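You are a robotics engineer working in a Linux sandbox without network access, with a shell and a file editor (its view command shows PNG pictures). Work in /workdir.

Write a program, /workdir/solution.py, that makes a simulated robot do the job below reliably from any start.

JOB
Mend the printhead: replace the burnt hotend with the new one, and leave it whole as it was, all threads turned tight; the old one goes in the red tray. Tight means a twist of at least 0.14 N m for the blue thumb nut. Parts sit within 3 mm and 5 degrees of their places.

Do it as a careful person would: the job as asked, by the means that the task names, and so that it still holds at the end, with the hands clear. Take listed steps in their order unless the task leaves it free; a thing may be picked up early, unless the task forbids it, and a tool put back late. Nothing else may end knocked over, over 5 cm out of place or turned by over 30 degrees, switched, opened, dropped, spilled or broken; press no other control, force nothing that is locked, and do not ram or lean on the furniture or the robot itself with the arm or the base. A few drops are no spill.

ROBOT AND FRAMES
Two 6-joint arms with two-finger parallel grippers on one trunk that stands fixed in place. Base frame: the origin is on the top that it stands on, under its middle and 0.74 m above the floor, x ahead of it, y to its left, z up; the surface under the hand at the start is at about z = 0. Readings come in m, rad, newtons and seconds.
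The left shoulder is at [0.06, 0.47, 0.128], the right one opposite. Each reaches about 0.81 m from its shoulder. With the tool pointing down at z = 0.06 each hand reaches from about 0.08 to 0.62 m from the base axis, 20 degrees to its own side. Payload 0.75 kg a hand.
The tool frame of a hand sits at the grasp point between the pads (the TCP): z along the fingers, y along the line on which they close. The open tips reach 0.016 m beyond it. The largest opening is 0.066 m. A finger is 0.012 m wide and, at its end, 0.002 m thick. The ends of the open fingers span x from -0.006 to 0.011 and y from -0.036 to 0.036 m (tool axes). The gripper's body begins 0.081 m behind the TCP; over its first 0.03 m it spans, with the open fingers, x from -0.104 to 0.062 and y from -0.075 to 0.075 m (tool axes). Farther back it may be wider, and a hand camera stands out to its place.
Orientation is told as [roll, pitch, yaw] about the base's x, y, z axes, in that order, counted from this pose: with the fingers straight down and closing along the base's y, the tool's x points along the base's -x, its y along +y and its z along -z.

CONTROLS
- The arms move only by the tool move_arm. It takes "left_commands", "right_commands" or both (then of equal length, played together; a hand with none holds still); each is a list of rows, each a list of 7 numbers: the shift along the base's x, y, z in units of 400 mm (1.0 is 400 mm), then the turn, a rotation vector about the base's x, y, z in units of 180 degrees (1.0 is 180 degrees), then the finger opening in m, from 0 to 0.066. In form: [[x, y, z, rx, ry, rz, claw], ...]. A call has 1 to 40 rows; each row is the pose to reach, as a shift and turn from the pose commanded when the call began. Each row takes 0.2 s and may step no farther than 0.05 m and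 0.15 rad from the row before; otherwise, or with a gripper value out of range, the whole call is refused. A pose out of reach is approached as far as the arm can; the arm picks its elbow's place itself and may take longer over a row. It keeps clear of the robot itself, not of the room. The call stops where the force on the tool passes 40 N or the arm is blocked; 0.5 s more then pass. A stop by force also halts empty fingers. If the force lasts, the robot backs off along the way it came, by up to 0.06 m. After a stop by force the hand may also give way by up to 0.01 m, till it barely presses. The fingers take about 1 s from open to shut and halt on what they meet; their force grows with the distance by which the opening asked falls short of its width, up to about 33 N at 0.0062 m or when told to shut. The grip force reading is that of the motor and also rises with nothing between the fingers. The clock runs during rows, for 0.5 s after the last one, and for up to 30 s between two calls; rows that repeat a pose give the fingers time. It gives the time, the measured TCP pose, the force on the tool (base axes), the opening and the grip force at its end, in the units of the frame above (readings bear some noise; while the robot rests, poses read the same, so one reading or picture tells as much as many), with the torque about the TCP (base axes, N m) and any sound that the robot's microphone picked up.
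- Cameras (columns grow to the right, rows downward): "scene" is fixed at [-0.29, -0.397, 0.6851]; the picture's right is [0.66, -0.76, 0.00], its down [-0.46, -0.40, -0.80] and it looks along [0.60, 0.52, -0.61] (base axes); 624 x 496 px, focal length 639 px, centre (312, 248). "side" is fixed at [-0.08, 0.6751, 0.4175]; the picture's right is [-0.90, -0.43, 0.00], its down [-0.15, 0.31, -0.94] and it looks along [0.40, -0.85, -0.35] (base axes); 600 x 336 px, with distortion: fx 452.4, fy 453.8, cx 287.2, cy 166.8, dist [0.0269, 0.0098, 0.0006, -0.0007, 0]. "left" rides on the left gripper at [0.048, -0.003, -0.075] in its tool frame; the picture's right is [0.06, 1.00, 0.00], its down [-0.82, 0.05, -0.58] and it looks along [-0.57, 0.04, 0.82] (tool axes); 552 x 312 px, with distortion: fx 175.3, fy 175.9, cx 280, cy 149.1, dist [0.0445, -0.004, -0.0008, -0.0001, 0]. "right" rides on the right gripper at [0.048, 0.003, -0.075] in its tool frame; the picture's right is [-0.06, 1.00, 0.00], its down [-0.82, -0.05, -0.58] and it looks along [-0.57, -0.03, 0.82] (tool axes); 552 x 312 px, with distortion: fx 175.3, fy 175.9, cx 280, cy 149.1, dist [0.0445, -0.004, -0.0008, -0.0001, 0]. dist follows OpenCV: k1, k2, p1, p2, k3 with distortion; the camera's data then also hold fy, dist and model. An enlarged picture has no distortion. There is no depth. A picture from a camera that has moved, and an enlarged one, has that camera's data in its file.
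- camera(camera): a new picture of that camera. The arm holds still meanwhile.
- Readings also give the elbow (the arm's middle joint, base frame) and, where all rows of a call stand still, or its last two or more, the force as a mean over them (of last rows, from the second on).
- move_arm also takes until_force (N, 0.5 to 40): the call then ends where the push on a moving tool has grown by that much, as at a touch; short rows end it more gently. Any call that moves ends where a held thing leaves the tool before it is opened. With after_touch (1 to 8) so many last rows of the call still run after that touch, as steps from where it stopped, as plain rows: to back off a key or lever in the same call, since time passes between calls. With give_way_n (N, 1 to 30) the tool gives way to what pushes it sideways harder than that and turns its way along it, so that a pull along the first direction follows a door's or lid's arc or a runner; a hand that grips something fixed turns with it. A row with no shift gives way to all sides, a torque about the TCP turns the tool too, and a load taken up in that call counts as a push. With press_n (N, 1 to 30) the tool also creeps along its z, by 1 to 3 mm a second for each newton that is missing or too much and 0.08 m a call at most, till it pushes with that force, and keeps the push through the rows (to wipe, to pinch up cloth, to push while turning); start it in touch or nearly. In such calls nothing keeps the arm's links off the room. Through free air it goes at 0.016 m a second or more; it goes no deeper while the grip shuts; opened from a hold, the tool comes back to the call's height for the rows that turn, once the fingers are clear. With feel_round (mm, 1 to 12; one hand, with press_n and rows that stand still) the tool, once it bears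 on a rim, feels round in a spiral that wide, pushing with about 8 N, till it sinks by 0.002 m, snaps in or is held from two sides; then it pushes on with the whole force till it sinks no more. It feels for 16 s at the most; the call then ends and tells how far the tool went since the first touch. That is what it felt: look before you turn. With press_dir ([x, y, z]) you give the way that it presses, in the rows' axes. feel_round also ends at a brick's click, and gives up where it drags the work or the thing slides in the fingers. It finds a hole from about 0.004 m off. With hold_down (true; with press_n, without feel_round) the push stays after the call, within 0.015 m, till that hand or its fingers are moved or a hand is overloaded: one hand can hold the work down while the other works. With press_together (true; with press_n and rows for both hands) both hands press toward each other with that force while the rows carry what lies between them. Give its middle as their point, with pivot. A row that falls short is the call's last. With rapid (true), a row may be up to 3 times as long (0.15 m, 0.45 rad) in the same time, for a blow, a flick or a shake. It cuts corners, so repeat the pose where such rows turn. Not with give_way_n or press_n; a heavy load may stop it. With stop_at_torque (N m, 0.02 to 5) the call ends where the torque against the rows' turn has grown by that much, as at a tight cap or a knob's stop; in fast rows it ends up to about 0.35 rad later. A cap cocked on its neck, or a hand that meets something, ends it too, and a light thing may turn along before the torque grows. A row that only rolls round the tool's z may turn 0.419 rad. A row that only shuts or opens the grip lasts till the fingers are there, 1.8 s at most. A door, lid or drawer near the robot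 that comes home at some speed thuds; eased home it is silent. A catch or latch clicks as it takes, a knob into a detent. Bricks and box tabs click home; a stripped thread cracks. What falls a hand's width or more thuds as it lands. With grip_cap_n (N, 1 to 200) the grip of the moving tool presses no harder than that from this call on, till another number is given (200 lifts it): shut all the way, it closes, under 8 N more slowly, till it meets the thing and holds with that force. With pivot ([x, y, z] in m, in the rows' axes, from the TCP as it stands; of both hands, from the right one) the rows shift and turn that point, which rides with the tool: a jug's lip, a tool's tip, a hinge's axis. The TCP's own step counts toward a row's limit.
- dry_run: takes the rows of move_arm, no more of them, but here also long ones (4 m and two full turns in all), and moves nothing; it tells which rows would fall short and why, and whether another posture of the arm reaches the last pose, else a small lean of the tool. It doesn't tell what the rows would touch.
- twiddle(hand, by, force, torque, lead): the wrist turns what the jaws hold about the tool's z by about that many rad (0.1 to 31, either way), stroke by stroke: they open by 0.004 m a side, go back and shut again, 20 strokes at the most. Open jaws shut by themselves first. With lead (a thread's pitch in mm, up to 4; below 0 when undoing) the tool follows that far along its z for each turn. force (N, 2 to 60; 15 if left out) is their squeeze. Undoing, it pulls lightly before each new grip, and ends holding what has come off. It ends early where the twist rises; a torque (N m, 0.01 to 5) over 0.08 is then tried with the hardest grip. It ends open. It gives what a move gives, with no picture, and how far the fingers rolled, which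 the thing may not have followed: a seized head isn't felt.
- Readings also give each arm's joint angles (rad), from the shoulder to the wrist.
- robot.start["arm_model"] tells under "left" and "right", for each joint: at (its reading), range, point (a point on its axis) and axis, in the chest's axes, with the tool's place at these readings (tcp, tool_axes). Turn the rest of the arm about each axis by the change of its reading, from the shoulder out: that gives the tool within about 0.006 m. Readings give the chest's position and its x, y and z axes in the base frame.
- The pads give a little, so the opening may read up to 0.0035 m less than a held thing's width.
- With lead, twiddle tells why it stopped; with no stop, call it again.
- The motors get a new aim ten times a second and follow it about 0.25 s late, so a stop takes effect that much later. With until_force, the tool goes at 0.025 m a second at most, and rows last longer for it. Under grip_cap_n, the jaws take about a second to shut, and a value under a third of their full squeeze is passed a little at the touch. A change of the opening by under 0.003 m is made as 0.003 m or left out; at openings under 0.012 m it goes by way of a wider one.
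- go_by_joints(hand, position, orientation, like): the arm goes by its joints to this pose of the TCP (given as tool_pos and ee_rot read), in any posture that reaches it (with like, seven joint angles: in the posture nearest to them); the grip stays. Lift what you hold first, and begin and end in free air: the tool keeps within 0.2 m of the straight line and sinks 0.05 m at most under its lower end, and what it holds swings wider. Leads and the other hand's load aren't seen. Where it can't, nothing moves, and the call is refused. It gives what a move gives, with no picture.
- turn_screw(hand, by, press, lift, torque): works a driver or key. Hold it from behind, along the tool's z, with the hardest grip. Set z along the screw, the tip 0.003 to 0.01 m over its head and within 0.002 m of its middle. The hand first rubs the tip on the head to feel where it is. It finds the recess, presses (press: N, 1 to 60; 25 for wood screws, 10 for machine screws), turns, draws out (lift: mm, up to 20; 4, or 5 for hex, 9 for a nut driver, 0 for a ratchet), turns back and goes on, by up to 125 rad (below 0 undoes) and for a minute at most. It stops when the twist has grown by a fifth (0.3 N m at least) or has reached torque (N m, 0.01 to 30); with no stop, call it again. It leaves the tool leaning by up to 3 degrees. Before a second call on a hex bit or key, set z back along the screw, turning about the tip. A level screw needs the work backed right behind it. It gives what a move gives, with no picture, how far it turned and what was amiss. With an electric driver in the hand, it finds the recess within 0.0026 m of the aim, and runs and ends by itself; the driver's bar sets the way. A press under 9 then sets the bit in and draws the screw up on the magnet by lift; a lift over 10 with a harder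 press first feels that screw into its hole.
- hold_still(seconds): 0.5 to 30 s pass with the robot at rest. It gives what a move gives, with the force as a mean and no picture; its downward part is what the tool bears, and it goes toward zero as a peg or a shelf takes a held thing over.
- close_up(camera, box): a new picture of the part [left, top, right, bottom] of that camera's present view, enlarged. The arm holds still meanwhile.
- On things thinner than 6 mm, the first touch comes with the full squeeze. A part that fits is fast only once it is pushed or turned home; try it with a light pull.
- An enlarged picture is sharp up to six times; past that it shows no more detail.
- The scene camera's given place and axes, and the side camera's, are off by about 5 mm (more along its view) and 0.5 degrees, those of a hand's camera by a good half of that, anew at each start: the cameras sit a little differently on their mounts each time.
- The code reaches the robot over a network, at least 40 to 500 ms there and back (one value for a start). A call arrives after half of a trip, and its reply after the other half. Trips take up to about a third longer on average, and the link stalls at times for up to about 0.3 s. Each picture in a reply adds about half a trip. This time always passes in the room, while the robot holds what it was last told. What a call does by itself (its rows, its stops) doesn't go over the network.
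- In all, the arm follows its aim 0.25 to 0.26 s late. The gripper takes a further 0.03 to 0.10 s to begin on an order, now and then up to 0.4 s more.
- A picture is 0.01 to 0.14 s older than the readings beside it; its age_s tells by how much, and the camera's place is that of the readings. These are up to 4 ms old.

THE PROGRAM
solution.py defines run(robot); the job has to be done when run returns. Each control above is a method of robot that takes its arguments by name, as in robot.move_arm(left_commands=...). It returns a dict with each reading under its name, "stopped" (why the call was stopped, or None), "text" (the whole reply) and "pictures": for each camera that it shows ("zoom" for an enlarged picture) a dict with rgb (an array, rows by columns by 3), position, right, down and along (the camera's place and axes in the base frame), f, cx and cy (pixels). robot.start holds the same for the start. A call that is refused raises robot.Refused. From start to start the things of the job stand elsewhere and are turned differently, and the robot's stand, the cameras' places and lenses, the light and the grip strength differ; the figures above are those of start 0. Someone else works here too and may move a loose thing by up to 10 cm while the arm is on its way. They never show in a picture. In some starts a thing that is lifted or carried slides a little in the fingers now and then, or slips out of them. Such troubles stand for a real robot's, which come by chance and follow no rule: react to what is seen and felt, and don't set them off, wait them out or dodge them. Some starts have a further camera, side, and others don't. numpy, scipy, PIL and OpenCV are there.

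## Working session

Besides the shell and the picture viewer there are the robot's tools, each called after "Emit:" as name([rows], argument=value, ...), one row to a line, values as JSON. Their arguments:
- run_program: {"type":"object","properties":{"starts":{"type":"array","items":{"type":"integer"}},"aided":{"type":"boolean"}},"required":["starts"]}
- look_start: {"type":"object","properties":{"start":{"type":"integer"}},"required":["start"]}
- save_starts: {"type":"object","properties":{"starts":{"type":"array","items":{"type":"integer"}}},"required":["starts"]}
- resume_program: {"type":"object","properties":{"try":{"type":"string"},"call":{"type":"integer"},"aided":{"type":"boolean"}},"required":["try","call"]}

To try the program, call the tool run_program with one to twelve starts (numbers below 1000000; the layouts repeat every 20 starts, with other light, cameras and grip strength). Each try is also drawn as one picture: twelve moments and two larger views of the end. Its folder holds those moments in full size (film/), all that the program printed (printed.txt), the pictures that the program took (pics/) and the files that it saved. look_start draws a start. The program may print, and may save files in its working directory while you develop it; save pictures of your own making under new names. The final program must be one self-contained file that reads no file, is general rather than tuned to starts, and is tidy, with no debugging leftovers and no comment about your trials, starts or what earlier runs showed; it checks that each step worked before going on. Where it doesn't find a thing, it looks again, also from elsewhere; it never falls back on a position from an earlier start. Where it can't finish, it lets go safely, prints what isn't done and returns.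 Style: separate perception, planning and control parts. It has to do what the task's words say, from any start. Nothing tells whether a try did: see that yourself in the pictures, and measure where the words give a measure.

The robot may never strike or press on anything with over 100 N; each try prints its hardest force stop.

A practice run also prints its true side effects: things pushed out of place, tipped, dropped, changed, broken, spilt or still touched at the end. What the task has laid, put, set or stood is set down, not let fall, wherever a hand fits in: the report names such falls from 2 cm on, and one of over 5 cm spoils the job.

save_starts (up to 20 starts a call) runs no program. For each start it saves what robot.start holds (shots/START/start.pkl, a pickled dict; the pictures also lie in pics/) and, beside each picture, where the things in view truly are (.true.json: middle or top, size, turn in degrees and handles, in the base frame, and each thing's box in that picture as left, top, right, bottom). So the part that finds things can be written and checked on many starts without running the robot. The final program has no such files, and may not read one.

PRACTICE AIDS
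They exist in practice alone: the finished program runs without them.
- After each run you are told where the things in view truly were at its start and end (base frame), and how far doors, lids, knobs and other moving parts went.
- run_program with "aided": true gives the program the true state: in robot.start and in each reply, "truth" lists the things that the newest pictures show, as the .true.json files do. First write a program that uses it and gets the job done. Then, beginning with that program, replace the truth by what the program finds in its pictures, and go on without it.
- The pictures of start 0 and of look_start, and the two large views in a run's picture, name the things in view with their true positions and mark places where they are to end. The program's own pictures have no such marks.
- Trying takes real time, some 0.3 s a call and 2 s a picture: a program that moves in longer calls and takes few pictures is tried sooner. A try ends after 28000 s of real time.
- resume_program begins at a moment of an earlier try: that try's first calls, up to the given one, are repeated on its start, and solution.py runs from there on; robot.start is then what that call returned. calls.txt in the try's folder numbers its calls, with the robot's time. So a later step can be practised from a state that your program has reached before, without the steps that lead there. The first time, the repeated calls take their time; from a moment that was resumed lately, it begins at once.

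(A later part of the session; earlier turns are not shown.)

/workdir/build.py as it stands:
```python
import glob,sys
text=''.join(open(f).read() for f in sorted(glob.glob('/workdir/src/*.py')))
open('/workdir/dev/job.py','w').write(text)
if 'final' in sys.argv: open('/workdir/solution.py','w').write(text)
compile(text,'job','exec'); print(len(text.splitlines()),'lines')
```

```bash
cd /workdir; cat src/50_bench.py
```

```text
# ======================================================================================
# Perception, part 2: what is believed about the bench, and looks that renew it
# ======================================================================================

class Trouble(Exception):
    """Something is not as it was expected."""


IN_BRACKETS = slack(0.5, 0.5, 0, 0)
RESTING = slack(3, 6, 0, 0)
LEANING = slack(3, 6, 1.5, 2.5)
PROPPED = slack(3, 6, 2, 12)
BUILT_IN = slack(0.7, 1, 2, 0.7)
IN_HAND = slack(1.5, 4)
SLIDING = slack(0.3, 3, 2.5)
FIXED_CAMERA = slack(0.4, 0.04)
SEATED = 1.5 * MM


def lattice(reach, step):
    """Level shifts on a square grid."""
    across = np.arange(-reach, reach + step / 2, step)
    return np.array([(x, y, 0) for x in across for y in across])


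class Bench:
    """The bodies in the room, starting from the printhead whole on its board."""

    def __init__(self, frame):
        self.table = Body("table", TABLE, pose())
        self.board = Body("board", BOARD, frame)
        self.stand = Body("printhead", STAND, frame)
        self.leaflet = Body("leaflet", LEAFLET_ROOM, frame)
        self.trunk = Body("trunk", TRUNK, pose())
        self.cover = Part("fan cover", COVER, frame, COVER_SEAT)
        self.burnt = Part("burnt hotend", BURNT_HOTEND, frame, HOTEND_SEAT)
        self.new = Part("new hotend", NEW_HOTEND, frame, HOTEND_SEAT)
        self.nuts = [Part("thumb nut", NUT, frame, seat) for seat in NUT_SEATS]
        self.tray = Part("tray", TRAY, frame)
        self.parts = [self.tray, self.cover, self.new, self.burnt, *self.nuts]
        self.built_in = [self.burnt, self.cover, *self.nuts]
        self.loose, self.tight = [], []

    @property
    def kit(self):
        return [self.board, self.stand, *self.built_in]

    @property
    def bodies(self):
        return [self.table, self.trunk, self.leaflet, *self.kit, *self.loose]

    def remove(self, part):
        for group in (self.built_in, self.loose, self.tight):
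            if part in group:
                group.remove(part)

    def seat(self, part):
        return self.stand.pose @ part.seat

    def rise(self, part):
        """How far a part is above its seat."""
        return (part.pose - self.seat(part))[2, 3]

    def off_centre(self, part):
        """How far a part is beside the axis of its seat."""
        return np.linalg.norm((part.pose - self.seat(part))[:2, 3])

    def seated(self, part):
        return part in self.built_in and self.rise(part) < SEATED

    def in_tray(self, part):
        inside = np.abs(carry(inverse(self.tray.pose), part.position)) < TRAY_INSIDE
        return part in self.loose and self.tray in self.loose and inside.all()

    def settle(self, part):
        """Turns over a round part on end, which looks much the same then, if that sets it better on the ground."""
        others = [body for body in self.bodies if body is not part]
        part.pose = min(part.pose, part.end_for_end(part.pose), key=lambda frame: abs(gap([part.at(frame)], others)))

    def height_under(self, points):
        above = np.r_[points[:, :2].mean(axis=0), 100.0]
        rays = (points - above) / np.linalg.norm(points - above, axis=1, keepdims=True)
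        return above[2] + rays[:, 2] * cast([self.table, *self.kit, *self.loose], above, rays)[0]

    def grounds(self, eye, ray, lift):
        """The points of surfaces over which a ray passes at the height lift."""
        heights = np.arange(0, 0.12, 2 * MM)
        points = eye + ray * ((heights + lift - eye[2]) / ray[2])[:, None]
        points[:, 2] = self.height_under(points)
        return points[np.abs(points[:, 2] - heights) < 1.01 * MM]


class Eyes:
    """The cameras. Each look corrects the bench, and the belief in where the hand is."""

    def __init__(self, robot, hands):
        self.robot, self.hands = robot, hands
        self.lenses = {name: Picture(data) for name, data in robot.start["pictures"].items()}
        self.scene_camera = self.lenses["scene"].read_pose
        self.bench, self.refuted = None, []

    def shoot(self, view):
        view.pictures.append(Picture(self.robot.camera(camera=view.name)["pictures"][view.name]))
        return view

    def enlarge(self, view, point, radius):
        """Adds a close-up of the ball of that radius round the point."""
        lens = self.lenses[view.name]
        middle, depth = lens.project(view.pose, point)
        height = np.clip(lens.focal[1] * radius / depth, lens.size[1] / 12, lens.size[1] / 2 - 1)
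        half = height * lens.size / lens.size[1]
        middle = np.clip(middle, half, lens.size - half)
        box = [int(value) for value in np.r_[middle - half, middle + half]]
        view.pictures.append(Picture(self.robot.close_up(camera=view.name, box=box)["pictures"]["zoom"]))
        return view

    def scene_view(self):
        blinds = [body for hand in self.hands for body in (*hand.shape(), *hand.load)]
        return View("scene", [], self.scene_camera, blinds)

    def hand_view(self, hand):
        return View(hand.side, [], hand.tool @ hand.mount, [*hand.partner.shape(), hand.shape()[0]])

    def survey(self):
        """Finds the printhead on its board, and thereby where the scene camera truly is."""
        view = self.shoot(self.scene_view())
        for frame in self._guess_benches(view):
            bench = Bench(frame)
            seen = View("scene", view.pictures[:1], view.pose, [*view.blinds, bench.trunk])
            fit = Fit([seen], [bench.table, *bench.kit], {seen: slack(5, 0.6), bench.board: slack(20, 8, 0, 0)},
                      {bench.board: [*bench.kit, bench.leaflet]}).run([0.02, 0.012, 0.006, 0.003])
            if fit.confirms([bench.board], share=0.4):
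                self.enlarge(seen, bench.cover.position - Z * 0.03, 0.08)
                fit.free[bench.stand], fit.riders[bench.stand] = IN_BRACKETS, bench.built_in
                if fit.run([0.004, 0.002]).confirms([bench.stand], share=0.45):
                    self.bench, self.scene_camera = bench, seen.pose
                    return bench
        raise Trouble("the printhead is not in sight")

    def resurvey(self):
        """Follows the board and the printhead, in case they were pushed."""
        bench = self.bench
        view = self.enlarge(self.shoot(self.scene_view()), bench.stand.position + Z * 0.04, 0.09)
        Fit([view], bench.bodies, {bench.board: slack(3, 1, 0, 0), bench.stand: slack(3, 3, 0.3, 0.5)},
            {bench.stand: bench.built_in}).run([0.012, 0.006, 0.003, 0.002])

    @staticmethod
    def _guess_benches(view):
        """Likely frames of the stand under each orange patch, the best first."""
        evidence = Evidence(view, [Body("table", TABLE, pose()), Body("trunk", TRUNK, pose())])
        shifts, guesses = lattice(0.02, 0.004), []
        for ray in evidence.patches("orange", 5, 0.06):
            top = view.position + ray * (BOARD_THICKNESS + COVER_SEAT[2, 3] + 0.01 - view.position[2]) / ray[2]
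            for yaw in np.arange(0, 360, 10) * DEG:
                bench = Bench(pose((*top[:2], BOARD_THICKNESS), turn(Z * yaw)))
                ratings = (evidence.rate(bench.kit, top - Z * 0.04, 0.08, shifts)
                           + 0.2 * evidence.rate([bench.table, *bench.kit], top - Z * 0.04, 0.25, shifts))
                guesses.append((ratings.max(), shifted(bench.board.pose, shifts[ratings.argmax()])))
        return [frame for _, frame in sorted(guesses, key=lambda guess: -guess[0])[:8]]

    def _match(self, part, guesses, leeway, views, scene, reaches=(0.004, 0.0025, 0.0015)):
        """Fits the part alone, from each guess, to views whose places are known; tells the best."""
        others = [body for body in scene if body is not part]
        views = [View(view.name, view.pictures, view.pose, [*view.blinds, *others]) for view in views]
        matches = []
        for guess in guesses:
            body = part.at(guess)
            fit = Fit(views, [body], {body: leeway}).run(reaches)
            matches.append(Match(*fit.support([body]), body.pose))
        return max(matches, key=lambda match: match.merit)

    def still_there(self, part):
        """False if the scene camera should see a part where it is believed, and does not."""
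        view = self.enlarge(self.scene_view(), part.position, part.radius)
        leeway = BUILT_IN if part in self.bench.built_in else RESTING
        match = self._match(part, [part.pose], leeway, [view], self.bench.bodies, (0.005, 0.002))
        if match.holds():
            part.pose = match.pose
        return match.holds() or match.total < 20

    def find_seated(self, part):
        """Seeks a part at its seat and just above, and puts it among the built-in ones."""
        bench = self.bench
        if part.seat is None or any(other.seat is part.seat for other in bench.built_in):
            return False
        view = self.enlarge(self.scene_view(), bench.seat(part)[:3, 3], part.radius + 0.01)
        guesses = [shifted(bench.seat(part), Z * rise * MM) for rise in (0, 4, 8)]
        match = self._match(part, guesses, BUILT_IN, [view], bench.bodies)
        if match.holds(0.68):
            part.pose = match.pose
            bench.built_in.append(part)
        return part in bench.built_in

    def find(self, part, view):
        """Seeks a part all over a view's first picture and puts it among the loose ones."""
        bodies = self.bench.bodies
        evidence = Evidence(view, bodies)
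        groups = [self._guess_poses(part, evidence, ray) for ray in evidence.patches(part.kind.paint, 10, part.radius)]
        for guesses in sorted(filter(None, groups), key=lambda group: -group[0][0])[:4]:
            frames = [frame for _, frame in guesses]
            close = self.enlarge(View(view.name, [], view.pose, view.blinds), frames[0][:3, 3], 1.5 * part.radius)
            frame = self._identify(part, frames, close)
            if frame is not None and not any(within(frame, other, slack(3, 8)) for other in self.refuted):
                part.pose = max(frame, spun(frame, np.pi), key=lambda option: option[:3, 1] @ part.pose[:3, 1])
                self.bench.loose.append(part)
                return True
        return False

    def _identify(self, part, guesses, view):
        """The pose in which a close-up shows a part, lying much as guessed or propped on something, or None."""
        def match(frames, leeway):
            return self._match(part, frames, leeway, [view], self.bench.bodies, (0.008, 0.004, 0.002))

        def grounded(frame):
            ray = frame[:3, 3] - view.position
            return shifted(frame, ray * (part.at(best.pose).bottom - part.at(frame).bottom) / ray[2])

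        best, share = match(guesses, RESTING), 0.5
        if not best.holds(0.75):
            tilts = [turn(Z * yaw) @ X * angle * DEG for angle in (18, 38) for yaw in np.arange(0, 360, 60) * DEG]
            propped = match([grounded(turned_about(frame, frame[:3, 3], tilt))
                             for frame in (best.pose, *guesses[:2]) for tilt in tilts], PROPPED)
            propped = match([grounded(propped.pose)], PROPPED)
            if propped.merit > best.merit + 12:
                best, share = propped, 0.65
        size = part.radius * view.pictures[0].focal[0] / np.linalg.norm(guesses[0][:3, 3] - view.position)
        if not best.holds(share, 1.5 * size / Outline.SPACING):
            return None
        return self._right_way_round(part, best.pose, [view], self.bench.bodies)

    def find_again(self, hand, part):
        """Seeks a loose part, from where the hand is, after it did not show where it was believed."""
        self.bench.remove(part)
        self.refuted += [part.pose, spun(part.pose, np.pi)]
        self.find(part, self.shoot(self.hand_view(hand)))

    def _guess_poses(self, part, evidence, ray):
        """The likeliest poses of a part that shows in this ray, with their ratings."""
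        shifts, guesses = lattice(0.8 * part.radius, 0.08 * part.radius), []
        for rest in part.kind.rests:
            lift = part.resting(rest, np.zeros(3))[2, 3]
            yaws = [0] if part.stands_round(rest) else np.arange(0, 360, 15) * DEG
            found = []
            for ground, yaw in itertools.product(self.bench.grounds(evidence.view.position, ray, lift), yaws):
                frame = pose(ground + Z * lift, turn(Z * yaw) @ rest)
                ratings = evidence.rate([part.at(frame)], frame[:3, 3], part.radius, shifts, part.kind.paint)
                found.append((ratings.max(), shifted(frame, shifts[ratings.argmax()])))
            guesses += sorted(found, key=lambda guess: -guess[0])[:3]
        return sorted((guess for guess in guesses if guess[0] > 0), key=lambda guess: -guess[0])

    def calibrate(self, hand):
        """Finds where the camera sits on the hand, from its picture of the fingertips."""
        view = self.enlarge(self.hand_view(hand), carry(hand.tool, Z * FINGERTIP / 2), 0.026)
        fingers = view.blinds.pop()
        ground = Body("ground", [block((-900, 900), (-900, 900), (100, 110), "board", error=ROUGH)], hand.tool)
        fit = Fit([view], [fingers, ground], {view: slack(3, 0.3)}).run([0.008, 0.004, 0.002, 0.001])
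        if not fit.confirms([fingers], share=0.6):
            raise Trouble("the hand's camera does not show its fingertips")
        hand.mount, hand.calibrated = inverse(hand.tool) @ view.pose, True

    def look(self, hand, part=None, leeway=IN_HAND):
        """Measures where the hand is, and a part that may be off by the leeway.

        Raises Trouble if the bench or the part does not show where it was believed.
        """
        bench, near, far = self.bench, self.shoot(self.hand_view(hand)), self.scene_view()
        fingers = near.blinds.pop()
        far.blinds = [*hand.partner.shape(), *hand.shape()[1:]]
        before = {body: body.pose for body in (*bench.bodies, fingers, *hand.load)}
        shift, tilt = hand.doubt()
        riders = {near: [fingers, *hand.load], bench.stand: bench.built_in}
        fit = Fit([near], before, {near: slack(shift, tilt)}, riders)
        if part in bench.loose:
            fit.free[part] = leeway
        if tilt > 1.2:
            fit.search(near, tilt * 2.3 * DEG).run([0.012])
        fit.run([0.006])
        if part:
            self.enlarge(near, part.position, part.radius + 0.012)
            fit.views.append(self.enlarge(far, part.position, 0.05))
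            if part is hand.held:
                if fit.support(bench.bodies)[0] < 100:
                    fit.run([0.016, 0.01, 0.006])
                seen_twice = len(Outline(far, far.pictures[0], [part], set(before) - {part})) > 15
                leeway = leeway if seen_twice else SLIDING
                part.pose = self._find_in_fingers(hand, fit.views, before, leeway)
            elif part in bench.loose:
                part.pose = self._right_way_round(part, part.pose, fit.views, before)
            fit.free.update({far: FIXED_CAMERA, bench.stand: IN_BRACKETS, part: leeway})
        fit.run([0.004, 0.0025, 0.0015])
        good, total = fit.support(bench.bodies, near)
        if good < 0.3 * total - 10:
            for body, frame in before.items():
                body.pose = frame
            hand.seen_at = None
            raise Trouble("the bench does not look as expected")
        seen = part is None or fit.confirms([part])
        hand.correct(near.pose @ inverse(hand.mount), seen and good > max(60, 0.6 * total), seen and part is hand.held)
        if not seen:
            part.pose = before[part]
            raise Trouble(f"the {part.name} is not where it was expected")
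        if part in bench.loose and part.stands_round(part.pose):
            bench.settle(part)

    def _right_way_round(self, part, frame, views, scene):
        if part.stands_round(frame):
            return frame
        kept, turned = (self._match(part, [guess], RESTING, views, scene) for guess in (frame, part.end_for_end(frame)))
        return turned.pose if turned.merit > kept.merit + 5 else frame

    def _find_in_fingers(self, hand, views, scene, leeway):
        """The pose of a held part, which may have slid down between the pads, swung round them or be askew."""
        part, closing, pads = hand.held, hand.tool[:3, 1], carry(hand.tool, PADS)
        slides = [unit(closing * closing[2] - Z) * depth * MM for depth in (0, 5, 10)]
        shifts = [*slides, *(s * part.axis * 5 * MM for s in BOTH)]
        best = self._match(part, [shifted(part.pose, shift) for shift in shifts], leeway, views, scene)
        if best.holds(0.78):
            return best.pose
        turns = [*(closing * angle for angle in np.arange(-90, 91, 15) * DEG),
                 *(np.cross(closing, part.axis) * s * angle * DEG for angle in (15, 30) for s in BOTH)]
        guesses = [shifted(turned_about(part.pose, pads, vector), slide) for vector in turns for slide in slides]
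        other = self._match(part, guesses, slack(4, 10), views, scene, (0.007, 0.004, 0.0025, 0.0015))
        return other.pose if other.merit > best.merit + 8 * best.holds(0.55) else best.pose
```

```bash
cd /workdir; cat src/60_plan.py src/70_hand.py
```

```text
# ======================================================================================
# Planning: which hand takes a part how, where it goes, and the way there
# ======================================================================================

Stance = namedtuple("Stance", "cost frame")
Transfer = namedtuple("Transfer", "cost hand tool opening width", defaults=[None] * 4)

CRUISING_HEIGHT = 0.135
GREATEST_LEAN = 70 * DEG
FLATTEST_VIEW = 86 * DEG
JOINT_MARGINS = np.array([0.05, 0.15, 0.15, 0.15, 0.15, 0.15])
YAWS = np.arange(0, 360, 30) * DEG

# Ways for open fingers to come round a part: a cost, the room that each leaves, and the angle
# by which they turn the part as they close. Only a round part on its side is taken askew.
Approach = namedtuple("Approach", "cost room skew")
JAW_ROOM = 7 * MM
STRAIGHT = [Approach(0, JAW_ROOM, 0), Approach(1, 4 * MM, 0)]
ASKEW = [Approach(skew / 6, JAW_ROOM + 0.3 * skew * MM, s * skew * DEG) for skew in (15, 30) for s in BOTH]


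def opening_for(width, room=JAW_ROOM):
    return min(width + 2 * room, FULL_OPENING)


class Planner:
    """A place is a pair: what it costs, and a pose of the part."""

    def __init__(self, bench, hands, scene_eye):
        self.bench, self.hands, self.scene_eye = bench, hands, scene_eye
        self.failed = []

    @staticmethod
    def _awkwardness(hand, tool, grace=0):
        """The cost of a lean and of a flat view from the hand's camera."""
        lean, view = np.arccos(np.clip([-tool[2, 2], -tool[2, :3] @ hand.mount[:3, 2]], -1, 1))
        if max(lean - GREATEST_LEAN, view - FLATTEST_VIEW) > grace * 10 * DEG:
            return np.inf
        return (lean / (45 * DEG)) ** 2 + 0.5 * (view / (45 * DEG)) ** 2

    @staticmethod
    def strain(hand, tool, grace=0):
        """The cost of a posture near the arm's limits, from the tool's pose up to the way out."""
        chain, cost = hand.chain, 0.0
        for rise in (0, max(CRUISING_HEIGHT + 0.04 - tool[2, 3], 0.05)):
            joints = chain.posture(shifted(tool, Z * rise))
            if joints is None:
                return np.inf
            points = chain.lay_out(joints)[1]
            stretch = np.linalg.norm(points[4] - points[1]) / chain.span
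            margin = (chain.margins(joints - hand.offsets) / JOINT_MARGINS).min()
            if stretch > 0.975 + 0.008 * grace or margin < 1 - 0.4 * grace or joints[4] < 0.35 - 0.07 * grace:
                return np.inf
            cost += (max(stretch - 0.8, 0) / 0.15) ** 2 + max(0.8 - joints[4], 0) + 0.2 * max(3 - margin, 0)
            cost += 0.02 * abs(joints[5])
        return cost

    def room(self, hand, joints, openings, ignored):
        """How much more room the arm has than it needs."""
        fingers, gripper, forearm, _, pedestal = hand.shape(joints, openings)
        things = [body for body in self.bench.bodies if body not in ignored]
        clutter = Body("clutter", CLUTTER_ROOM, self.bench.board.pose)
        robot = [self.bench.trunk, pedestal, *hand.partner.shape(hand.partner.parking)]
        return min(gap([fingers], things) - 1.5 * MM, gap([gripper, forearm], [*things, clutter]) - 8 * MM,
                   gap([fingers, gripper, forearm], robot) - 22 * MM)

    def _hindrance(self, hand, part, frame, tool, openings, grace):
        """The cost of a tight spot, of an arm that hides the part, and of a pose that has failed before."""
        joints = hand.chain.posture(tool)
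        room = self.room(hand, joints, openings, [part])
        failures = sum(within(tool, other, slack(15, 20)) for other in self.failed)
        if room < -3 * MM * grace or failures > 3:
            return np.inf
        unseen = hidden(part.at(frame).skin[::8], self.scene_eye, hand.shape(joints, openings[:1])).mean()
        return 2 * max(1 - room / (7 * MM), 0) ** 2 + 0.8 * unseen + 2 * failures

    def stance(self, hand, part, hold, openings, places, ceiling=np.inf, grace=0):
        """The best of the places for a hand that holds the part so and moves between the openings.

        With a grace of 1, it may go a little nearer to all limits than a plan may.
        """
        options = []
        for bias, place in places:
            for frame in part.alike(place):
                tool = frame @ inverse(hold)
                options.append((bias + self._awkwardness(hand, tool, grace), frame, tool))
        best = Stance(ceiling, None)
        for cost, frame, tool in sorted(options, key=lambda option: option[0]):
            if cost >= best.cost:
                break
            cost += self.strain(hand, tool, grace)
            if cost < best.cost:
                cost += self._hindrance(hand, part, frame, tool, openings, grace)
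                best = min(best, Stance(cost, frame), key=lambda stance: stance.cost)
        return best if best.frame is not None else Stance(np.inf, None)

    def place_for_load(self, hand, places):
        """The best pose among the places for what a hand holds, or None."""
        openings = hand.width, opening_for(hand.width)
        frames = (self.stance(hand, hand.held, hand.grasp, openings, places, grace=grace).frame for grace in (0, 1))
        return next((frame for frame in frames if frame is not None), None)

    def transfer(self, part, origin, places, in_line=False, approaches=STRAIGHT, puts=None, grace=0):
        """The best way to take a part at origin so that it can be put at one of the places.

        in_line asks for the part's axis along the tool's. puts keeps the costs of putting,
        for further calls with the same places.
        """
        puts, options = {} if puts is None else puts, []
        ends = [[(bias, frame) for bias, place in end for frame in part.alike(place)[:2]]
                for end in ([(0, origin)], places)]
        for hand, hold in itertools.product(self.hands, [hold for hold in part.holds if not (in_line and hold.pitch)]):
            unhold = inverse(hold.pose)
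            take, put = (min((bias + self._awkwardness(hand, frame @ unhold, grace) for bias, frame in end),
                             default=np.inf) for end in ends)
            options += [(take + put + hold.grip.cost + approach.cost, hand, hold, approach)
                        for approach in approaches if part.lies_round(origin) or not approach.skew]
        best = Transfer(np.inf)
        for floor, hand, hold, approach in sorted(options, key=lambda option: option[0]):
            if floor >= best.cost:
                break
            grip, way = hold.grip, (hand, hold)
            shut, opening = grip.width - 2 * MM, opening_for(grip.width, approach.room)
            start = [(grip.cost + approach.cost, turned_about(origin, (origin @ grip.frame)[:3, 3], Z * approach.skew))]
            take = self.stance(hand, part, hold.pose, (shut, opening), start, best.cost - puts.get(way, 0), grace)
            if take.frame is not None:
                if way not in puts:
                    puts[way] = self.stance(hand, part, hold.pose, (shut, opening_for(grip.width)), places).cost
                if take.cost + puts[way] < best.cost:
                    best = Transfer(take.cost + puts[way], hand, take.frame @ inverse(hold.pose), opening, grip.width)
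        return best

    def free_places(self, part, rest, most=8, apart=0.06):
        """Places for a part to lie in that way, on the board or before it and clear of all else.

        The best are near, in sight, and away from the robot's foot, the board's far edge and the new hotend.
        """
        bench, board = self.bench, self.bench.board
        yaws = YAWS[:1] if part.stands_round(rest) else YAWS
        rotations = [board.pose[:3, :3] @ turn(Z * yaw) @ rest for yaw in yaws]
        others = [body for body in bench.bodies if body not in (part, board, bench.table)]
        blocking = [*others, Body("fittings", [*BOARD[1:], *BOARD_EDGES], board.pose)]
        grid = np.array([(x, y, 0) for x in range(BOARD_X[0] - 90, BOARD_X[1], 12) for y in range(*BOARD_Y, 12)])
        points = carry(board.pose, grid * MM - Z * BOARD_THICKNESS * (grid[:, :1] < BOARD_X[0]))
        costs = np.linalg.norm((points - 0.3 * part.position - 0.7 * bench.stand.position)[:, :2], axis=1) / 0.15
        costs += np.maximum(0.17 - points[:, 0], 0) / 0.03 + np.maximum(grid[:, 0] - 70, 0) / 30
        costs += 2 * hidden(points, self.scene_eye, others)
        if bench.new in bench.loose and part is not bench.new:
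            costs += 2 * np.maximum(1 - np.linalg.norm(points - bench.new.position, axis=1) / 0.15, 0)
        spots = [spot for cost, point in zip(costs, points)
                 if all(body.distance([point + Z * 4 * MM]) > 0.02 for body in blocking)
                 for spot in ((cost, point, 0.022), (cost + 1, point, 0.012))]
        chosen, grounds = [], []
        for cost, ground, room in sorted(spots, key=lambda spot: spot[0]):
            if len(grounds) < most and all(np.linalg.norm(ground - other) > apart for other in grounds):
                frames = [part.resting(rotation, ground) for rotation in rotations]
                free = [(cost, frame) for frame in frames if gap([part.at(frame)], blocking) > room]
                chosen, grounds = chosen + free, grounds + [ground] * bool(free)
        return chosen

    def tray_places(self, part):
        floor = self.bench.tray.position + Z * TRAY_FLOOR
        return [(0, part.resting(turn(Z * yaw) @ LYING, floor)) for yaw in YAWS]

    def stopovers(self, part, goals, in_line):
        """Choice after choice of places where a part can be laid to be taken anew, the best first.

        For each of its rests come the places from which it goes on to a goal or to a handier rest,
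        then any others. Last come places for it as it is turned now, and as it hangs from fingers that point down.
        """
        for rest in part.kind.rests:
            places, puts = self.free_places(part, rest, most=80, apart=0.03), {}
            for first in range(0, len(places), 80):
                yield [(cost + 2 * self.transfer(part, frame, goals, in_line, STRAIGHT[:1], puts).cost, frame)
                       for cost, frame in places[first:first + 80]]
            yield places
            goals, in_line = self.free_places(part, rest), False
        hanging = [FINGERS_DOWN @ hand.grasp[:3, :3] for hand in self.hands if hand.held is part]
        for rotation in (part.pose[:3, :3], *hanging):
            yield self.free_places(part, rotation, most=16)

    def lookouts(self, hand, near):
        """Poses from which the hand's camera sees its half of the bench, first what is near a point."""
        spots = lattice(0.24, 0.03) + X * 0.19 + hand.outward * 0.2 + Z * 0.02
        sights = []
        for shift, yaw in itertools.product(lattice(0.12, 0.12), YAWS):
            tool = pose(X * 0.24 + hand.outward * 0.19 + Z * 0.23 + shift, turn(Z * yaw) @ FINGERS_DOWN)
            if self.strain(hand, tool) < np.inf and self.room(hand, hand.chain.posture(tool), (hand.width,), []) > 0:
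                camera = tool @ hand.mount
                right, down, along = carry(inverse(camera), spots).T
                above_fingers = (np.abs(right) < 0.9 * along) & (np.abs(down + 0.5 * along) < 0.25 * along)
                sights.append((tool, above_fingers & ~hidden(spots, camera[:3, 3], self.bench.bodies)))
        worth = np.exp(-np.linalg.norm(spots - near, axis=1) / 0.15)
        for _ in range(5 if sights else 0):
            tool, seen = max(sights, key=lambda sight: worth @ sight[1])
            worth *= np.where(seen, 0.05, 1)
            yield tool

    def route(self, hand, target):
        """The joints' way to a pose: straight up, across above all things, and straight down."""
        start = hand.joints + hand.offsets
        for height, vias in itertools.product(CRUISING_HEIGHT + np.array([0, 0.04]), ([], [hand.home])):
            up, over = (shifted(tool, Z * max(height - hand.bottom(tool), 0)) for tool in (hand.tool, target))
            rise, above = hand.chain.line(start, up), hand.chain.posture(over)
            if rise is None or above is None:
                continue
            across = [joints for a, b in zip([rise[-1], *vias], [*vias, above]) for joints in hand.chain.sweep(a, b)]
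            descent = hand.chain.line(above, target)
            if descent is not None and self._is_free(hand, [rise[-1], *across[1::2]]):
                return [*rise, *across, *descent]
        raise Trouble("there is no free way for the arm")

    def _is_free(self, hand, path):
        """Whether a way keeps high and clear of all things; it may lead out of a tight spot."""
        rooms = [self.room(hand, joints, (hand.width,), []) for joints in path]
        return (all(hand.bottom(hand.chain.forward(joints)) > CRUISING_HEIGHT - 0.012 for joints in path)
                and all(room > min(before, 0) for before, room in zip(rooms, rooms[1:])))


# ======================================================================================
# Control, part 1: one arm
# ======================================================================================

class Hand:
    """One arm with its gripper. Poses given to it and by it are the true ones.

    A joint sags below its aim, and sticks until the aim leads it by a dead band; the sag is
    learnt from each free move. Its reading is off by an offset that depends on the posture, and
    that each look measures anew.
    """

    DEAD_BAND = np.array([4.5, 9.5, 5, 1, 1, 3]) * 1e-3
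    SCATTER = np.array([1.5, 3, 3.5, 2.5, 3, 3]) * 1e-3
    FIRM_TOUCH = 22

    def __init__(self, robot, side):
        self.robot, self.side, self.partner = robot, side, None
        self.chain = Chain(robot.start, side)
        self.offsets, self.seen_at, self.sightings = np.zeros(6), None, []
        self.sag = np.array([0, 15, 9, 0, 0, 0]) * 1e-3
        self.held = self.grasp = None
        self.opening, self.idle_torques = FULL_OPENING, []
        self.read(robot.start)
        self.aim, self.aim_known = self.joints.copy(), False
        self.mount, self.calibrated = inverse(self.tool) @ Picture(robot.start["pictures"][side]).read_pose, False
        self.roll_sign = -np.sign(self.chain.axes[5] @ self.chain.tool[:3, 2])
        self.outward = Y * np.sign(self.chain.points[0, 1])
        self.parking, self.home = (self.chain.posture(pose(X * ahead + self.outward * aside + Z * 0.25, FINGERS_DOWN))
                                   for ahead, aside in ((0.36, 0.55), (0.22, 0.15)))

    def read(self, reply):
        side = self.side
        angles = np.array(reply[f"{side}_joint angles"])[Chain.MOVING]
        tool, jacobian = self.chain.jacobian(angles)
        self.joints = angles + np.linalg.pinv(jacobian[:3]) @ (reply[f"{side}_tool_pos"] - tool[:3, 3])
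        self.width = reply[f"{side}_width"]
        self.push = np.linalg.norm(reply[f"{side}_wrist_force"])
        self.torque = -tool[:3, 2] @ reply[f"{side}_torque"]
        if self.held:
            self.held.pose = self.tool @ self.grasp

    @property
    def tool(self):
        return self.chain.forward(self.joints + self.offsets)

    @property
    def load(self):
        return [self.held] if self.held else []

    @property
    def holds_in_line(self):
        return angle_between(self.grasp[:3, 2], -Z) < 8 * DEG

    def shape(self, joints=None, openings=()):
        """Fingers, gripper, forearm, upper arm and pedestal, as they are now unless told otherwise."""
        tool, points, _ = self.chain.lay_out(self.joints + self.offsets if joints is None else joints)
        fingers = finger_shape(*np.round(openings or [self.width], 4))
        return [Body("fingers", fingers, tool), Body("gripper", GRIPPER, tool),
                *(Body("arm", ARM_LINK, pose(points[2], swing(Z, points[end] - points[2]))) for end in (4, 1)),
                Body("pedestal", PEDESTAL, pose(points[0] * [1, 1, 0]))]

    def bottom(self, tool):
        """The height of the lowest point of the hand and its load at that pose."""
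        motion = tool @ inverse(self.tool)
        return min(body.at(motion @ body.pose).bottom for body in (*self.shape()[:2], *self.load))

    def doubt(self):
        """How far off the believed pose may be, in mm and degrees."""
        if self.seen_at is None:
            return 12, 3
        moved = np.linalg.norm((self.joints - self.seen_at)[:5])
        return min(1 + 8 * moved, 12), min(0.4 + 2 * moved, 3)

    def joints_for(self, tool):
        joints = self.chain.solve(tool, self.joints + self.offsets)
        if joints is None:
            raise Trouble("a pose is out of reach")
        return joints

    def correct(self, tool, clear, load_seen):
        """Takes in where a look found the tool, and what it holds; a clear look is remembered."""
        self.offsets = self.joints_for(tool) - self.joints
        self.seen_at = self.joints.copy()
        if clear:
            self.sightings.append((self.seen_at, self.offsets))
        if self.held:
            if load_seen:
                self.grasp = self.held.squared(inverse(tool) @ self.held.pose, 7 * DEG)
            self.held.pose = tool @ self.grasp

    def recall(self, target):
        """Takes up the offsets that were seen in the posture most like that for a target."""
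        joints = self.chain.posture(target)
        if self.sightings and joints is not None:
            _, self.offsets = min(self.sightings, key=lambda sighting: np.linalg.norm((sighting[0] - joints)[:5]))
        if self.held:
            self.held.pose = self.tool @ self.grasp

    def take(self, part):
        """Notes that the fingers have closed on a part, and so have brought it to their middle."""
        grasp = part.squared(inverse(self.tool) @ part.pose)
        self.held, self.grasp = part, shifted(grasp, -Y * grasp[1, 3])
        part.pose = self.tool @ self.grasp

    def order(self, control, **arguments):
        try:
            reply = getattr(self.robot, control)(**arguments)
        except self.robot.Refused as refusal:
            raise Trouble(f"the robot refused a move: {refusal}") from refusal
        self.read(reply)
        self.partner.read(reply)
        return reply

    def play(self, aims, **options):
        """Runs through the aims; raises Trouble if the arm ends early."""
        for first in range(0, len(aims), 40):
            start = self.chain.forward(self.aim)
            steps = [step_between(start, self.chain.forward(aim)) for aim in aims[first:first + 40]]
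            rows = [[*map(float, step[:3] / 0.4), *map(float, step[3:] / np.pi), float(self.opening)] for step in steps]
            reply = self.order("move_arm", **{f"{self.side}_commands": rows}, **options)
            self.aim = np.array(aims[first:first + 40][-1])
            if reply["stopped"] or any("out of reach" in key for key in reply):
                for hand in (self, self.partner) if reply["stopped"] else (self,):
                    hand.aim, hand.aim_known = hand.joints.copy(), False
                raise Trouble(f"the arm stopped: {reply['stopped'] or 'out of reach'}")

    def jump(self, target):
        """Goes through free air by the joints, which also makes the aim known exactly."""
        aim = self.joints_for(target) - self.offsets - self.sag
        command = self.chain.forward(aim)
        angles = Rotation.from_matrix(command[:3, :3] @ FINGERS_DOWN).as_euler("xyz")
        self.order("go_by_joints", hand=self.side, position=command[:3, 3].tolist(), orientation=angles.tolist(),
                   like=np.insert(aim, 2, 0).tolist())
        self.aim, self.aim_known = aim, True

    def follow(self, path, free=True):
        """Leads the joints along a path. A free move is one in which the hand touches nothing."""
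        path = np.array([self.joints + self.offsets, *path]) - self.offsets
        ways = np.clip(np.diff(path, axis=0) / 0.0005, -1, 1)
        self.play(path - self.sag + self.DEAD_BAND * np.r_[ways[:1], ways])
        if free and self.aim_known:
            crept = np.abs(self.joints - path[0]) > 0.003
            way = np.where(np.abs(ways[-1]) == 1, ways[-1], np.sign(self.joints - path[0]) * crept)
            self.sag += 0.7 * np.abs(way) * (self.joints - self.aim + self.DEAD_BAND * way - self.sag)

    def move(self, *targets, stride=0.02, free=True):
        """Goes through the targets in straight lines."""
        path = [self.joints + self.offsets]
        for target in targets:
            line = self.chain.line(path[-1], target, stride)
            if line is None:
                raise Trouble("a pose is out of reach")
            path += line
        self.follow(path[1:], free)

    def steer(self, target, tolerance, tries=8):
        """Closes in on a near target unless it meets something, moving only those joints that are likely to help."""
        for _ in range(tries):
            tool, jacobian = self.chain.jacobian(self.joints + self.offsets)
            error, effect = step_between(tool, target) / tolerance, jacobian / tolerance[:, None]
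            if np.linalg.norm((target - tool)[:3, 3]) > 12 * MM:
                raise Trouble("something is in the hand's way")
            if np.abs(error).max() < 1 or self.push > self.FIRM_TOUCH:
                return
            options = []
            for chosen in map(np.array, itertools.product((0, 1), repeat=6)):
                used = effect * chosen
                change = np.linalg.solve(used.T @ used + np.eye(6) / 0.02 ** 2, used.T @ error)
                cost = np.sum((effect @ change - error) ** 2) + np.sum((used * self.SCATTER) ** 2) / 2
                options.append((cost if chosen.any() else np.inf, change))
            self.follow([self.joints + self.offsets + min(options, key=lambda option: option[0])[1]])

    @property
    def roll(self):
        """The last joint's aim, counted anticlockwise as seen from behind the tool."""
        return self.aim[5] * self.roll_sign

    def roll_to(self, angle, stride=0.4):
        """Turns the tool about what its pads hold, with the three light joints of the wrist."""
        tool, jacobian = self.chain.jacobian(self.aim)
        sway = np.linalg.pinv(tool[:3, :2].T @ jacobian[:3, 3:5])
        pivot = self.grasp[:3, 3] if self.held else PADS
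        aims = []
        for roll in np.linspace(self.roll, angle, int(abs(angle - self.roll) / stride) + 2)[1:]:
            back = pivot - turn(Z * (self.roll - roll)) @ pivot
            aims.append(np.r_[self.aim[:3], self.aim[3:5] + sway @ back[:2], roll * self.roll_sign])
        self.play(aims)
        if self.opening > 0 and len(aims) > 2:
            self.idle_torques.append(abs(self.torque))

    @property
    def twist(self):
        """The torque that resists a clockwise roll, less the joint's own friction."""
        return self.torque - np.mean(self.idle_torques)

    def open(self, opening):
        self.held = self.grasp = None
        self.opening = opening
        self.play([self.aim])

    def shut(self, force):
        self.opening = 0.0
        self.play([self.aim], grip_cap_n=force)
```

```bash
cd /workdir; cat src/80_work.py src/90_job.py; wc -l /tmp/finds_old.txt
```

```text
# ======================================================================================
# Control, part 2: handling parts
# ======================================================================================

FINE = slack(0.6, 0.8, 1.3)
COARSE = slack(1.5, 1.5, 1.5)
FULL_ROLL = 2.95
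HARDEST_GRIP = 200
TIGHT = 0.14
EMPTY = 8 * MM


class Worker:
    """Picks and puts, with a look before and after each contact."""

    def __init__(self, robot):
        self.hands = left, right = Hand(robot, "left"), Hand(robot, "right")
        left.partner, right.partner = right, left
        self.eyes = Eyes(robot, self.hands)
        self.bench = self.planner = None

    def get_ready(self):
        for hand in self.hands:
            hand.jump(hand.chain.forward(hand.parking))
        self.bench = self.eyes.survey()
        self.planner = Planner(self.bench, self.hands, self.eyes.scene_camera[:3, 3])

    def holder(self, part):
        return next((hand for hand in self.hands if hand.held is part), None)

    # ---- knowing where things are

    def cruise(self, hand, target):
        hand.recall(target)
        hand.follow(self.planner.route(hand, target))

    def park(self, hand):
        parking = hand.chain.forward(hand.parking)
        if np.linalg.norm((hand.tool - parking)[:3, 3]) > 0.04:
            self.cruise(hand, parking)
        if not hand.aim_known:
            hand.jump(parking)

    def withdraw(self, hand):
        """Parks an empty hand; one with a load only rises over all things."""
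        if not hand.held:
            return self.park(hand)
        hand.move(shifted(hand.tool, Z * max(CRUISING_HEIGHT - hand.bottom(hand.tool), 0)), stride=0.008, free=False)
        if not hand.aim_known:
            hand.jump(hand.tool)

    def knows(self, part):
        return part in self.bench.bodies or self.holder(part) is not None

    def take_stock(self, built_in_too=False):
        """With both hands out of the way, makes sure where each part is, and seeks those that are lost."""
        bench = self.bench
        for hand in self.hands:
            self.withdraw(hand)
        for part in bench.loose + bench.built_in * built_in_too:
            if not self.eyes.still_there(part):
                bench.remove(part)
        for part in bench.parts:
            if not (self.knows(part) or self.eyes.find_seated(part)):
                self.seek(part)

    def seek(self, part):
        """Looks for a lost part with the scene camera, then from above with each hand's."""
        for _ in range(2):
            if self.eyes.find(part, self.eyes.shoot(self.eyes.scene_view())):
                return
            for hand in self.hands:
                self.park(hand)
        for hand in sorted(self.hands, key=lambda hand: -hand.outward @ part.position):
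            for lookout in self.planner.lookouts(hand, part.position):
                if hand.held or self.knows(part):
                    break
                hand.opening = FULL_OPENING
                self.travel(hand, lookout)
                self.glance(hand)
                self.eyes.find(part, self.eyes.shoot(self.eyes.hand_view(hand)))
            self.park(hand)
        self.eyes.refuted.clear()

    # ---- moving by sight

    def travel(self, hand, target):
        self.park(hand.partner)
        if not hand.calibrated:
            self.calibrate(hand)
        self.cruise(hand, target)

    def calibrate(self, hand):
        """Learns the hand's camera and its joints' offsets from high over the board."""
        opening, hand.opening = hand.opening, 0.045
        over = self.bench.stand.position + hand.outward * 0.13 + [0.03, 0, 0.16]
        self.cruise(hand, pose(over, FINGERS_DOWN))
        self.eyes.calibrate(hand)
        self.eyes.look(hand)
        hand.opening = opening

    def glance(self, hand, *part_and_leeway):
        """A look that the work can do without; tells whether all showed as expected."""
        try:
            self.eyes.look(hand, *part_and_leeway)
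        except Trouble:
            return False
        return True

    def align(self, hand, target, looks=3):
        """Looks at the held part and steers in turn, till a look finds the hand at target()."""
        for _ in range(looks):
            self.eyes.look(hand, hand.held)
            if within(hand.tool, target(), 1.3 * FINE):
                return
            hand.steer(target(), FINE)

    # ---- taking

    def reach_for(self, hand, part, tool, opening):
        """Brings the open fingers round a part; tool is their pose for it as it is now believed."""
        planned, pads = part.pose, carry(tool, PADS)
        leeway = BUILT_IN if part in self.bench.built_in else LEANING

        def over(height):
            if angle_between(planned[:3, 2], part.axis) > 30 * DEG:
                raise Trouble(f"the {part.name} does not lie as it seemed to")
            swivelled = turned_about(tool, pads, Z * step_between(planned, part.pose)[5])
            return shifted(swivelled, carry(part.pose @ inverse(planned), pads) - pads + Z * height)

        hand.opening = opening
        self.travel(hand, over(0.045))
        if not self.glance(hand, part, leeway):
            if part in self.bench.loose:
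                self.eyes.find_again(hand, part)
            raise Trouble(f"the {part.name} is not where it was expected")
        hand.move(over(0.035), over(0.025), stride=0.008)
        hand.steer(over(0.025), slack(1.2, 1.5, 3))
        hand.move(over(0.005), stride=0.006)
        self.eyes.look(hand, part, leeway)
        hand.steer(over(0), COARSE)

    def grip(self, hand, part, width, force=None):
        opening = hand.opening
        hand.shut(force or part.kind.squeeze)
        if abs(hand.width - width + 1 * MM) > 2.5 * MM:
            hand.open(opening)
            raise Trouble(f"the fingers did not close on the {part.name}")

    def lift(self, hand, part):
        """Takes up a gripped part and sees how it sits in the fingers."""
        height = part.kind.entries[0] + 0.015 if part in self.bench.built_in else 0.02
        hand.take(part)
        self.bench.remove(part)
        hand.move(shifted(hand.tool, Z * height), stride=0.006, free=False)
        self.eyes.look(hand, part)

    def pick(self, part, places, **how):
        """Takes a part up in a way that suits one of the places; tells the hand, if there is a way."""
        plan = self.planner.transfer(part, part.pose, places, **how)
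        if plan.hand:
            try:
                self.reach_for(plan.hand, part, plan.tool, plan.opening)
                self.grip(plan.hand, part, plan.width)
                self.lift(plan.hand, part)
            except Trouble:
                self.planner.failed.append(plan.tool)
                raise
        return plan.hand

    def fetch(self, part, places, in_line=False):
        """Gets a part into a hand so that it can go to one of places(); lays it anew if need be."""
        for attempt in range(6):
            if not self.knows(part):
                raise Trouble(f"the {part.name} is not in sight")
            hand = self.holder(part) or self.pick(part, places(), in_line=in_line, grace=min(attempt, 1))
            if hand and (hand.holds_in_line or not in_line) and self.planner.place_for_load(hand, places()) is not None:
                return hand
            self.lay_anew(part, places(), in_line)
            self.take_stock()
        raise Trouble(f"the {part.name} can't be taken in a way that suits")

    def lay_anew(self, part, goals=(), in_line=False):
        """Lays a part down in the handiest way that can be reached from how it is now."""
        for places in self.planner.stopovers(part, goals, in_line):
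            hand = (self.holder(part) or self.pick(part, places)
                    or self.pick(part, places, approaches=STRAIGHT + ASKEW, grace=1))
            if hand and self.planner.place_for_load(hand, places) is not None:
                return self.set_down(hand, self.bench.board, places)
        raise Trouble(f"neither hand can move the {part.name}")

    # ---- putting

    def bring_over(self, hand, base, places, height):
        """Carries the held part to that height over the best of the places; tells the way down."""
        part = hand.held
        frame = self.planner.place_for_load(hand, places)
        if frame is None:
            raise Trouble(f"the {part.name} can't be put down as it is held")
        seat, grasp = inverse(base.pose) @ frame, hand.grasp

        def aim(rise):
            if hand.width < EMPTY:
                raise Trouble(f"the {part.name} slipped out")
            if not within(grasp, hand.grasp, slack(5, 10)):
                raise Trouble(f"the {part.name} slid in the fingers")
            return shifted(base.pose @ seat @ inverse(hand.grasp), Z * rise)

        def over(rise):
            twist = step_between(base.pose @ seat, part.pose)[5] if part.stands_round(frame) else 0
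            return turned_about(aim(rise), (base.pose @ seat)[:3, 3], Z * twist)

        self.travel(hand, aim(height + 0.022))
        self.glance(hand, part)
        hand.move(over(height + 0.012), over(height), stride=0.006)
        return over

    def release(self, hand, group):
        """Opens the fingers and takes them away upward."""
        group.append(hand.held)
        hand.open(opening_for(hand.width))
        hand.move(shifted(hand.tool, Z * 0.035), stride=0.008)

    def set_down(self, hand, base, places):
        part = hand.held
        over = self.bring_over(hand, base, places, 0.03)
        if base in self.bench.loose and not self.eyes.still_there(base):
            raise Trouble(f"the {base.name} is not where it was expected")
        for height, stride in ((0.006, 0.006), (-0.002, 0.002)):
            hand.move(over(height), stride=stride, free=height > 0)
            self.glance(hand, part)
        self.release(hand, self.bench.loose)
        self.glance(hand, part, LEANING)

    def put_aside(self, part):
        def places():
            return self.planner.free_places(part, UPRIGHT)

        if part in self.bench.nuts and part in self.bench.built_in:
            self.unscrew(part)
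        self.set_down(self.fetch(part, places), self.bench.board, places())

    def scrap(self, part):
        def places():
            if not self.knows(self.bench.tray):
                raise Trouble("the tray is not in sight")
            return self.planner.tray_places(part)

        self.set_down(self.fetch(part, places), self.bench.tray, places())

    def ease_past(self, hand, over, entry, passed):
        """Lowers the held part past a rim; till passed(), circles it on the rim under a light push."""
        part = hand.held
        for _ in range(3):
            hand.move(over(entry + 3 * MM), stride=0.003, free=False)
            self.align(hand, lambda: over(entry + 3 * MM))
            for radius in np.array([0, 1.2, 2, 3]) * MM:
                pushed = over(entry - 5 * MM)
                circle = [shifted(pushed, turn(Z * angle) @ X * radius) for angle in YAWS[::2].tolist() * 2 if radius]
                hand.move(*circle, pushed, stride=0.004 if radius else 0.002, free=False)
                self.eyes.look(hand, part)
                if passed():
                    return
        raise Trouble(f"the {part.name} catches on its way in")

    def push_home(self, hand, over):
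        """Pushes the held part harder and harder toward its seat, till it is seen there."""
        for push in np.array([3, 5, 8]) * MM:
            hand.move(over(-push), stride=0.002, free=False)
            self.eyes.look(hand, hand.held)
            if self.bench.rise(hand.held) < SEATED:
                return

    def bring_to_seat(self, part, height, in_line=False):
        """Fetches a part to that height over where it meets the printhead; tells the hand and the way down."""
        def seat():
            return [(0, self.bench.seat(part))]

        hand = self.fetch(part, seat, in_line)
        return hand, self.bring_over(hand, self.bench.stand, seat(), part.kind.entries[0] + height)

    def build_in(self, part):
        hand, over = self.bring_to_seat(part, 0.012)
        self.eyes.look(hand, part)
        for entry in part.kind.entries:
            self.ease_past(hand, over, entry, lambda: self.bench.rise(part) < entry - 2.5 * MM)
        self.push_home(hand, over)
        self.release(hand, self.bench.built_in)
        self.eyes.look(hand, part, BUILT_IN)

    # ---- the thumb nuts

    def centre_on(self, hand, nut):
        """Sets the open fingers round a nut on its stud, whatever the wrist's roll."""
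        self.eyes.look(hand, nut, BUILT_IN)
        tool = pose(nut.position, self.bench.stand.pose[:3, :3]) @ inverse(Hold(NUT_GRIP, 0).pose)
        hand.steer(turned_about(tool, nut.position, Z * step_between(tool, hand.tool)[5]), slack(1, 1, 1.3))

    def reach_for_nut(self, nut):
        """Brings the better placed hand round a nut on its stud, with the wrist rolled fully clockwise."""
        frame = pose(nut.position, self.bench.stand.pose[:3, :3])
        hand, tool = self.planner.transfer(nut, frame, [(0, frame)], in_line=True)[1:3]
        if hand is None:
            raise Trouble("neither hand reaches the thumb nut")
        twist = -0.9 * FULL_ROLL - hand.roll_sign * hand.chain.posture(tool)[5]
        self.reach_for(hand, nut, turned_about(tool, nut.position, Z * twist), opening_for(NUT_GRIP.width))
        hand.roll_to(-FULL_ROLL)
        return hand

    def unscrew(self, nut):
        """Turns a nut off its stud, stroke by stroke, and takes it up."""
        hand = self.reach_for_nut(nut)
        for _ in range(14):
            self.centre_on(hand, nut)
            height = self.bench.rise(nut)
            self.grip(hand, nut, NUT_GRIP.width)
            hand.roll_to(FULL_ROLL)
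            if height > 5 * MM and self.comes_off(hand, nut):
                return self.lift(hand, nut)
            hand.open(opening_for(NUT_GRIP.width))
            hand.roll_to(-FULL_ROLL)
        raise Trouble("the thumb nut does not come off")

    def comes_off(self, hand, nut):
        """Pulls lightly at a gripped nut, and sees whether it follows."""
        self.eyes.look(hand, nut, BUILT_IN)
        before, start = self.bench.rise(nut), hand.tool
        hand.move(shifted(start, Z * 4 * MM), free=False)
        self.eyes.look(hand, nut, BUILT_IN)
        if self.bench.rise(nut) > before + 1.2 * MM:
            return True
        hand.move(start, free=False)
        return False

    def start_thread(self, nut):
        """Sets a nut on its stud and gives it a first turn under a light push; tells the hand."""
        def on_stud(play):
            return self.bench.off_centre(nut) < play and self.bench.rise(nut) < entry + 0.3 * MM

        (hand, over), entry = self.bring_to_seat(nut, 0.009, in_line=True), nut.kind.entries[0]
        for _ in range(4):
            hand.roll_to(FULL_ROLL)
            self.eyes.look(hand, nut)
            self.ease_past(hand, over, entry, lambda: on_stud(1 * MM))
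            hand.roll_to(-FULL_ROLL)
            self.eyes.look(hand, nut)
            if self.bench.rise(nut) < 2.5 * MM:
                hand.grasp = nut.end_for_end(hand.grasp)
                raise Trouble("the thumb nut slides down its stud, so it is the wrong way up")
            if on_stud(1.6 * MM):
                hand.open(opening_for(NUT_GRIP.width))
                self.bench.built_in.append(nut)
                return hand
            hand.move(shifted(hand.tool, Z * 0.012), free=False)
        raise Trouble("the thumb nut does not stay on its stud")

    def screw_on(self, nut):
        """Runs a nut down its stud, till two strokes in a row have found it tight."""
        hand = self.reach_for_nut(nut) if nut in self.bench.built_in else self.start_thread(nut)
        tight_strokes = 0
        for stroke in range(15):
            hand.roll_to(FULL_ROLL)
            self.centre_on(hand, nut)
            near_seat = self.bench.rise(nut) < 2.2 * MM
            self.grip(hand, nut, NUT_GRIP.width, HARDEST_GRIP if near_seat else nut.kind.squeeze)
            if stroke >= 3 and self.bench.rise(nut) > 5.3 * MM and self.comes_off(hand, nut):
                self.lift(hand, nut)
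                raise Trouble("the thumb nut did not take its thread")
            twist = self.wind(hand, 0.12 if tight_strokes else 0.25 if near_seat else 1.5)
            hand.open(opening_for(NUT_GRIP.width))
            tight_strokes = tight_strokes + 1 if near_seat and twist > 1.1 * TIGHT else 0
            if tight_strokes == 2:
                return self.bench.tight.append(nut)
        raise Trouble("the thumb nut does not get tight")

    @staticmethod
    def wind(hand, step):
        """One clockwise stroke in steps, till the twist is ample or the fingers slip; tells the twist."""
        twists = [0]
        for roll in np.linspace(FULL_ROLL, -FULL_ROLL, round(2 * FULL_ROLL / step) + 1)[1:]:
            hand.roll_to(roll)
            twists.append(hand.twist)
            if twists[-1] > 1.6 * TIGHT or min(twists[-1 - round(0.5 / step):]) > 0.75 * TIGHT:
                break
        return max(twists)

    # ---- getting out of trouble

    def back_off(self, hand):
        """Takes a hand up and away, with its load; one that can't be made out is laid down."""
        if hand.held and hand.width < EMPTY:
            hand.held = None
        if not hand.held and hand.opening == 0:
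            hand.open(opening_for(hand.width))
        self.withdraw(hand)
        if hand.held and not self.glance(hand, hand.held):
            self.lay_anew(hand.held)

    def recover(self):
        for hand in self.hands:
            self.back_off(hand)
        self.eyes.resurvey()

    def let_go(self):
        """Sets down what is held, where that can still be done, and takes the hands away."""
        for hand in self.hands:
            with contextlib.suppress(Trouble):
                if hand.held:
                    self.lay_anew(hand.held)
            with contextlib.suppress(Trouble):
                self.back_off(hand)


# ======================================================================================
# The job
# ======================================================================================

Step = namedtuple("Step", "words action part")
MOST_STEPS = 32
MOST_TROUBLES_IN_A_ROW = 10


def steps_left(worker):
    """The steps still to take, in their order, as follows from the bench.

    A lost part may lie under another, so it holds up no step that can be taken without it.
    """
    bench = worker.bench
    lost = [part for part in bench.parts if not worker.knows(part)]
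    in_the_way = [] if bench.seated(bench.new) else [*bench.nuts, bench.cover]
    if not in_the_way and not bench.seated(bench.cover):
        in_the_way = bench.nuts
    take_off = [Step("take off the {}", worker.put_aside, part)
                for part in in_the_way if part not in bench.loose + lost]
    scrap = [] if bench.in_tray(bench.burnt) else [Step("lay the {} in the tray", worker.scrap, bench.burnt)]
    fit = [Step("fit the {}", worker.build_in, part) for part in (bench.new, bench.cover) if not bench.seated(part)]
    screw = [Step("screw a {} tight", worker.screw_on, nut)
             for nut in sorted(bench.nuts, key=lost.count) if nut not in bench.tight]
    return take_off + (fit + screw + scrap if bench.burnt in lost else scrap + fit + screw)


def work(worker):
    """Takes step after step; tells whether a last look at every part found none left."""
    troubles = 0
    for _ in range(MOST_STEPS):
        try:
            if worker.bench is None:
                worker.get_ready()
            elif troubles:
                worker.recover()
            worker.take_stock(built_in_too=troubles > 0 or not steps_left(worker))
            steps = steps_left(worker)
            if not steps:
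                return True
            steps[0].action(steps[0].part)
            troubles = 0
        except Trouble as trouble:
            print(f"Trouble: {trouble}.")
            troubles += 1
            if troubles == MOST_TROUBLES_IN_A_ROW:
                break
    return False


def run(robot):
    worker = Worker(robot)
    if work(worker):
        print("The hotend is replaced, the cover is on and both nuts are tight.")
    elif worker.bench is None:
        print("Nothing is done: the printhead was not found.")
    else:
        worker.let_go()
        left = [step.words.format(step.part.name) for step in steps_left(worker)]
        print("Not done:", "; ".join(left) or "the last check")
84 /tmp/finds_old.txt
```

```bash
cd /workdir; export OMP_NUM_THREADS=1 OPENBLAS_NUM_THREADS=1; while pgrep -f "refind.py" >/dev/null; do sleep 5; done; wc -l /tmp/finds_old.txt; python3 build.py; (python3 dev/refind.py $(cat /tmp/finds.txt) > /tmp/finds_new.txt 2>/tmp/finds_new.err &) ; sleep 240; wc -l /tmp/finds_new.txt
```

```text
159 /tmp/finds_old.txt
2088 lines
159 /tmp/finds_new.txt
```

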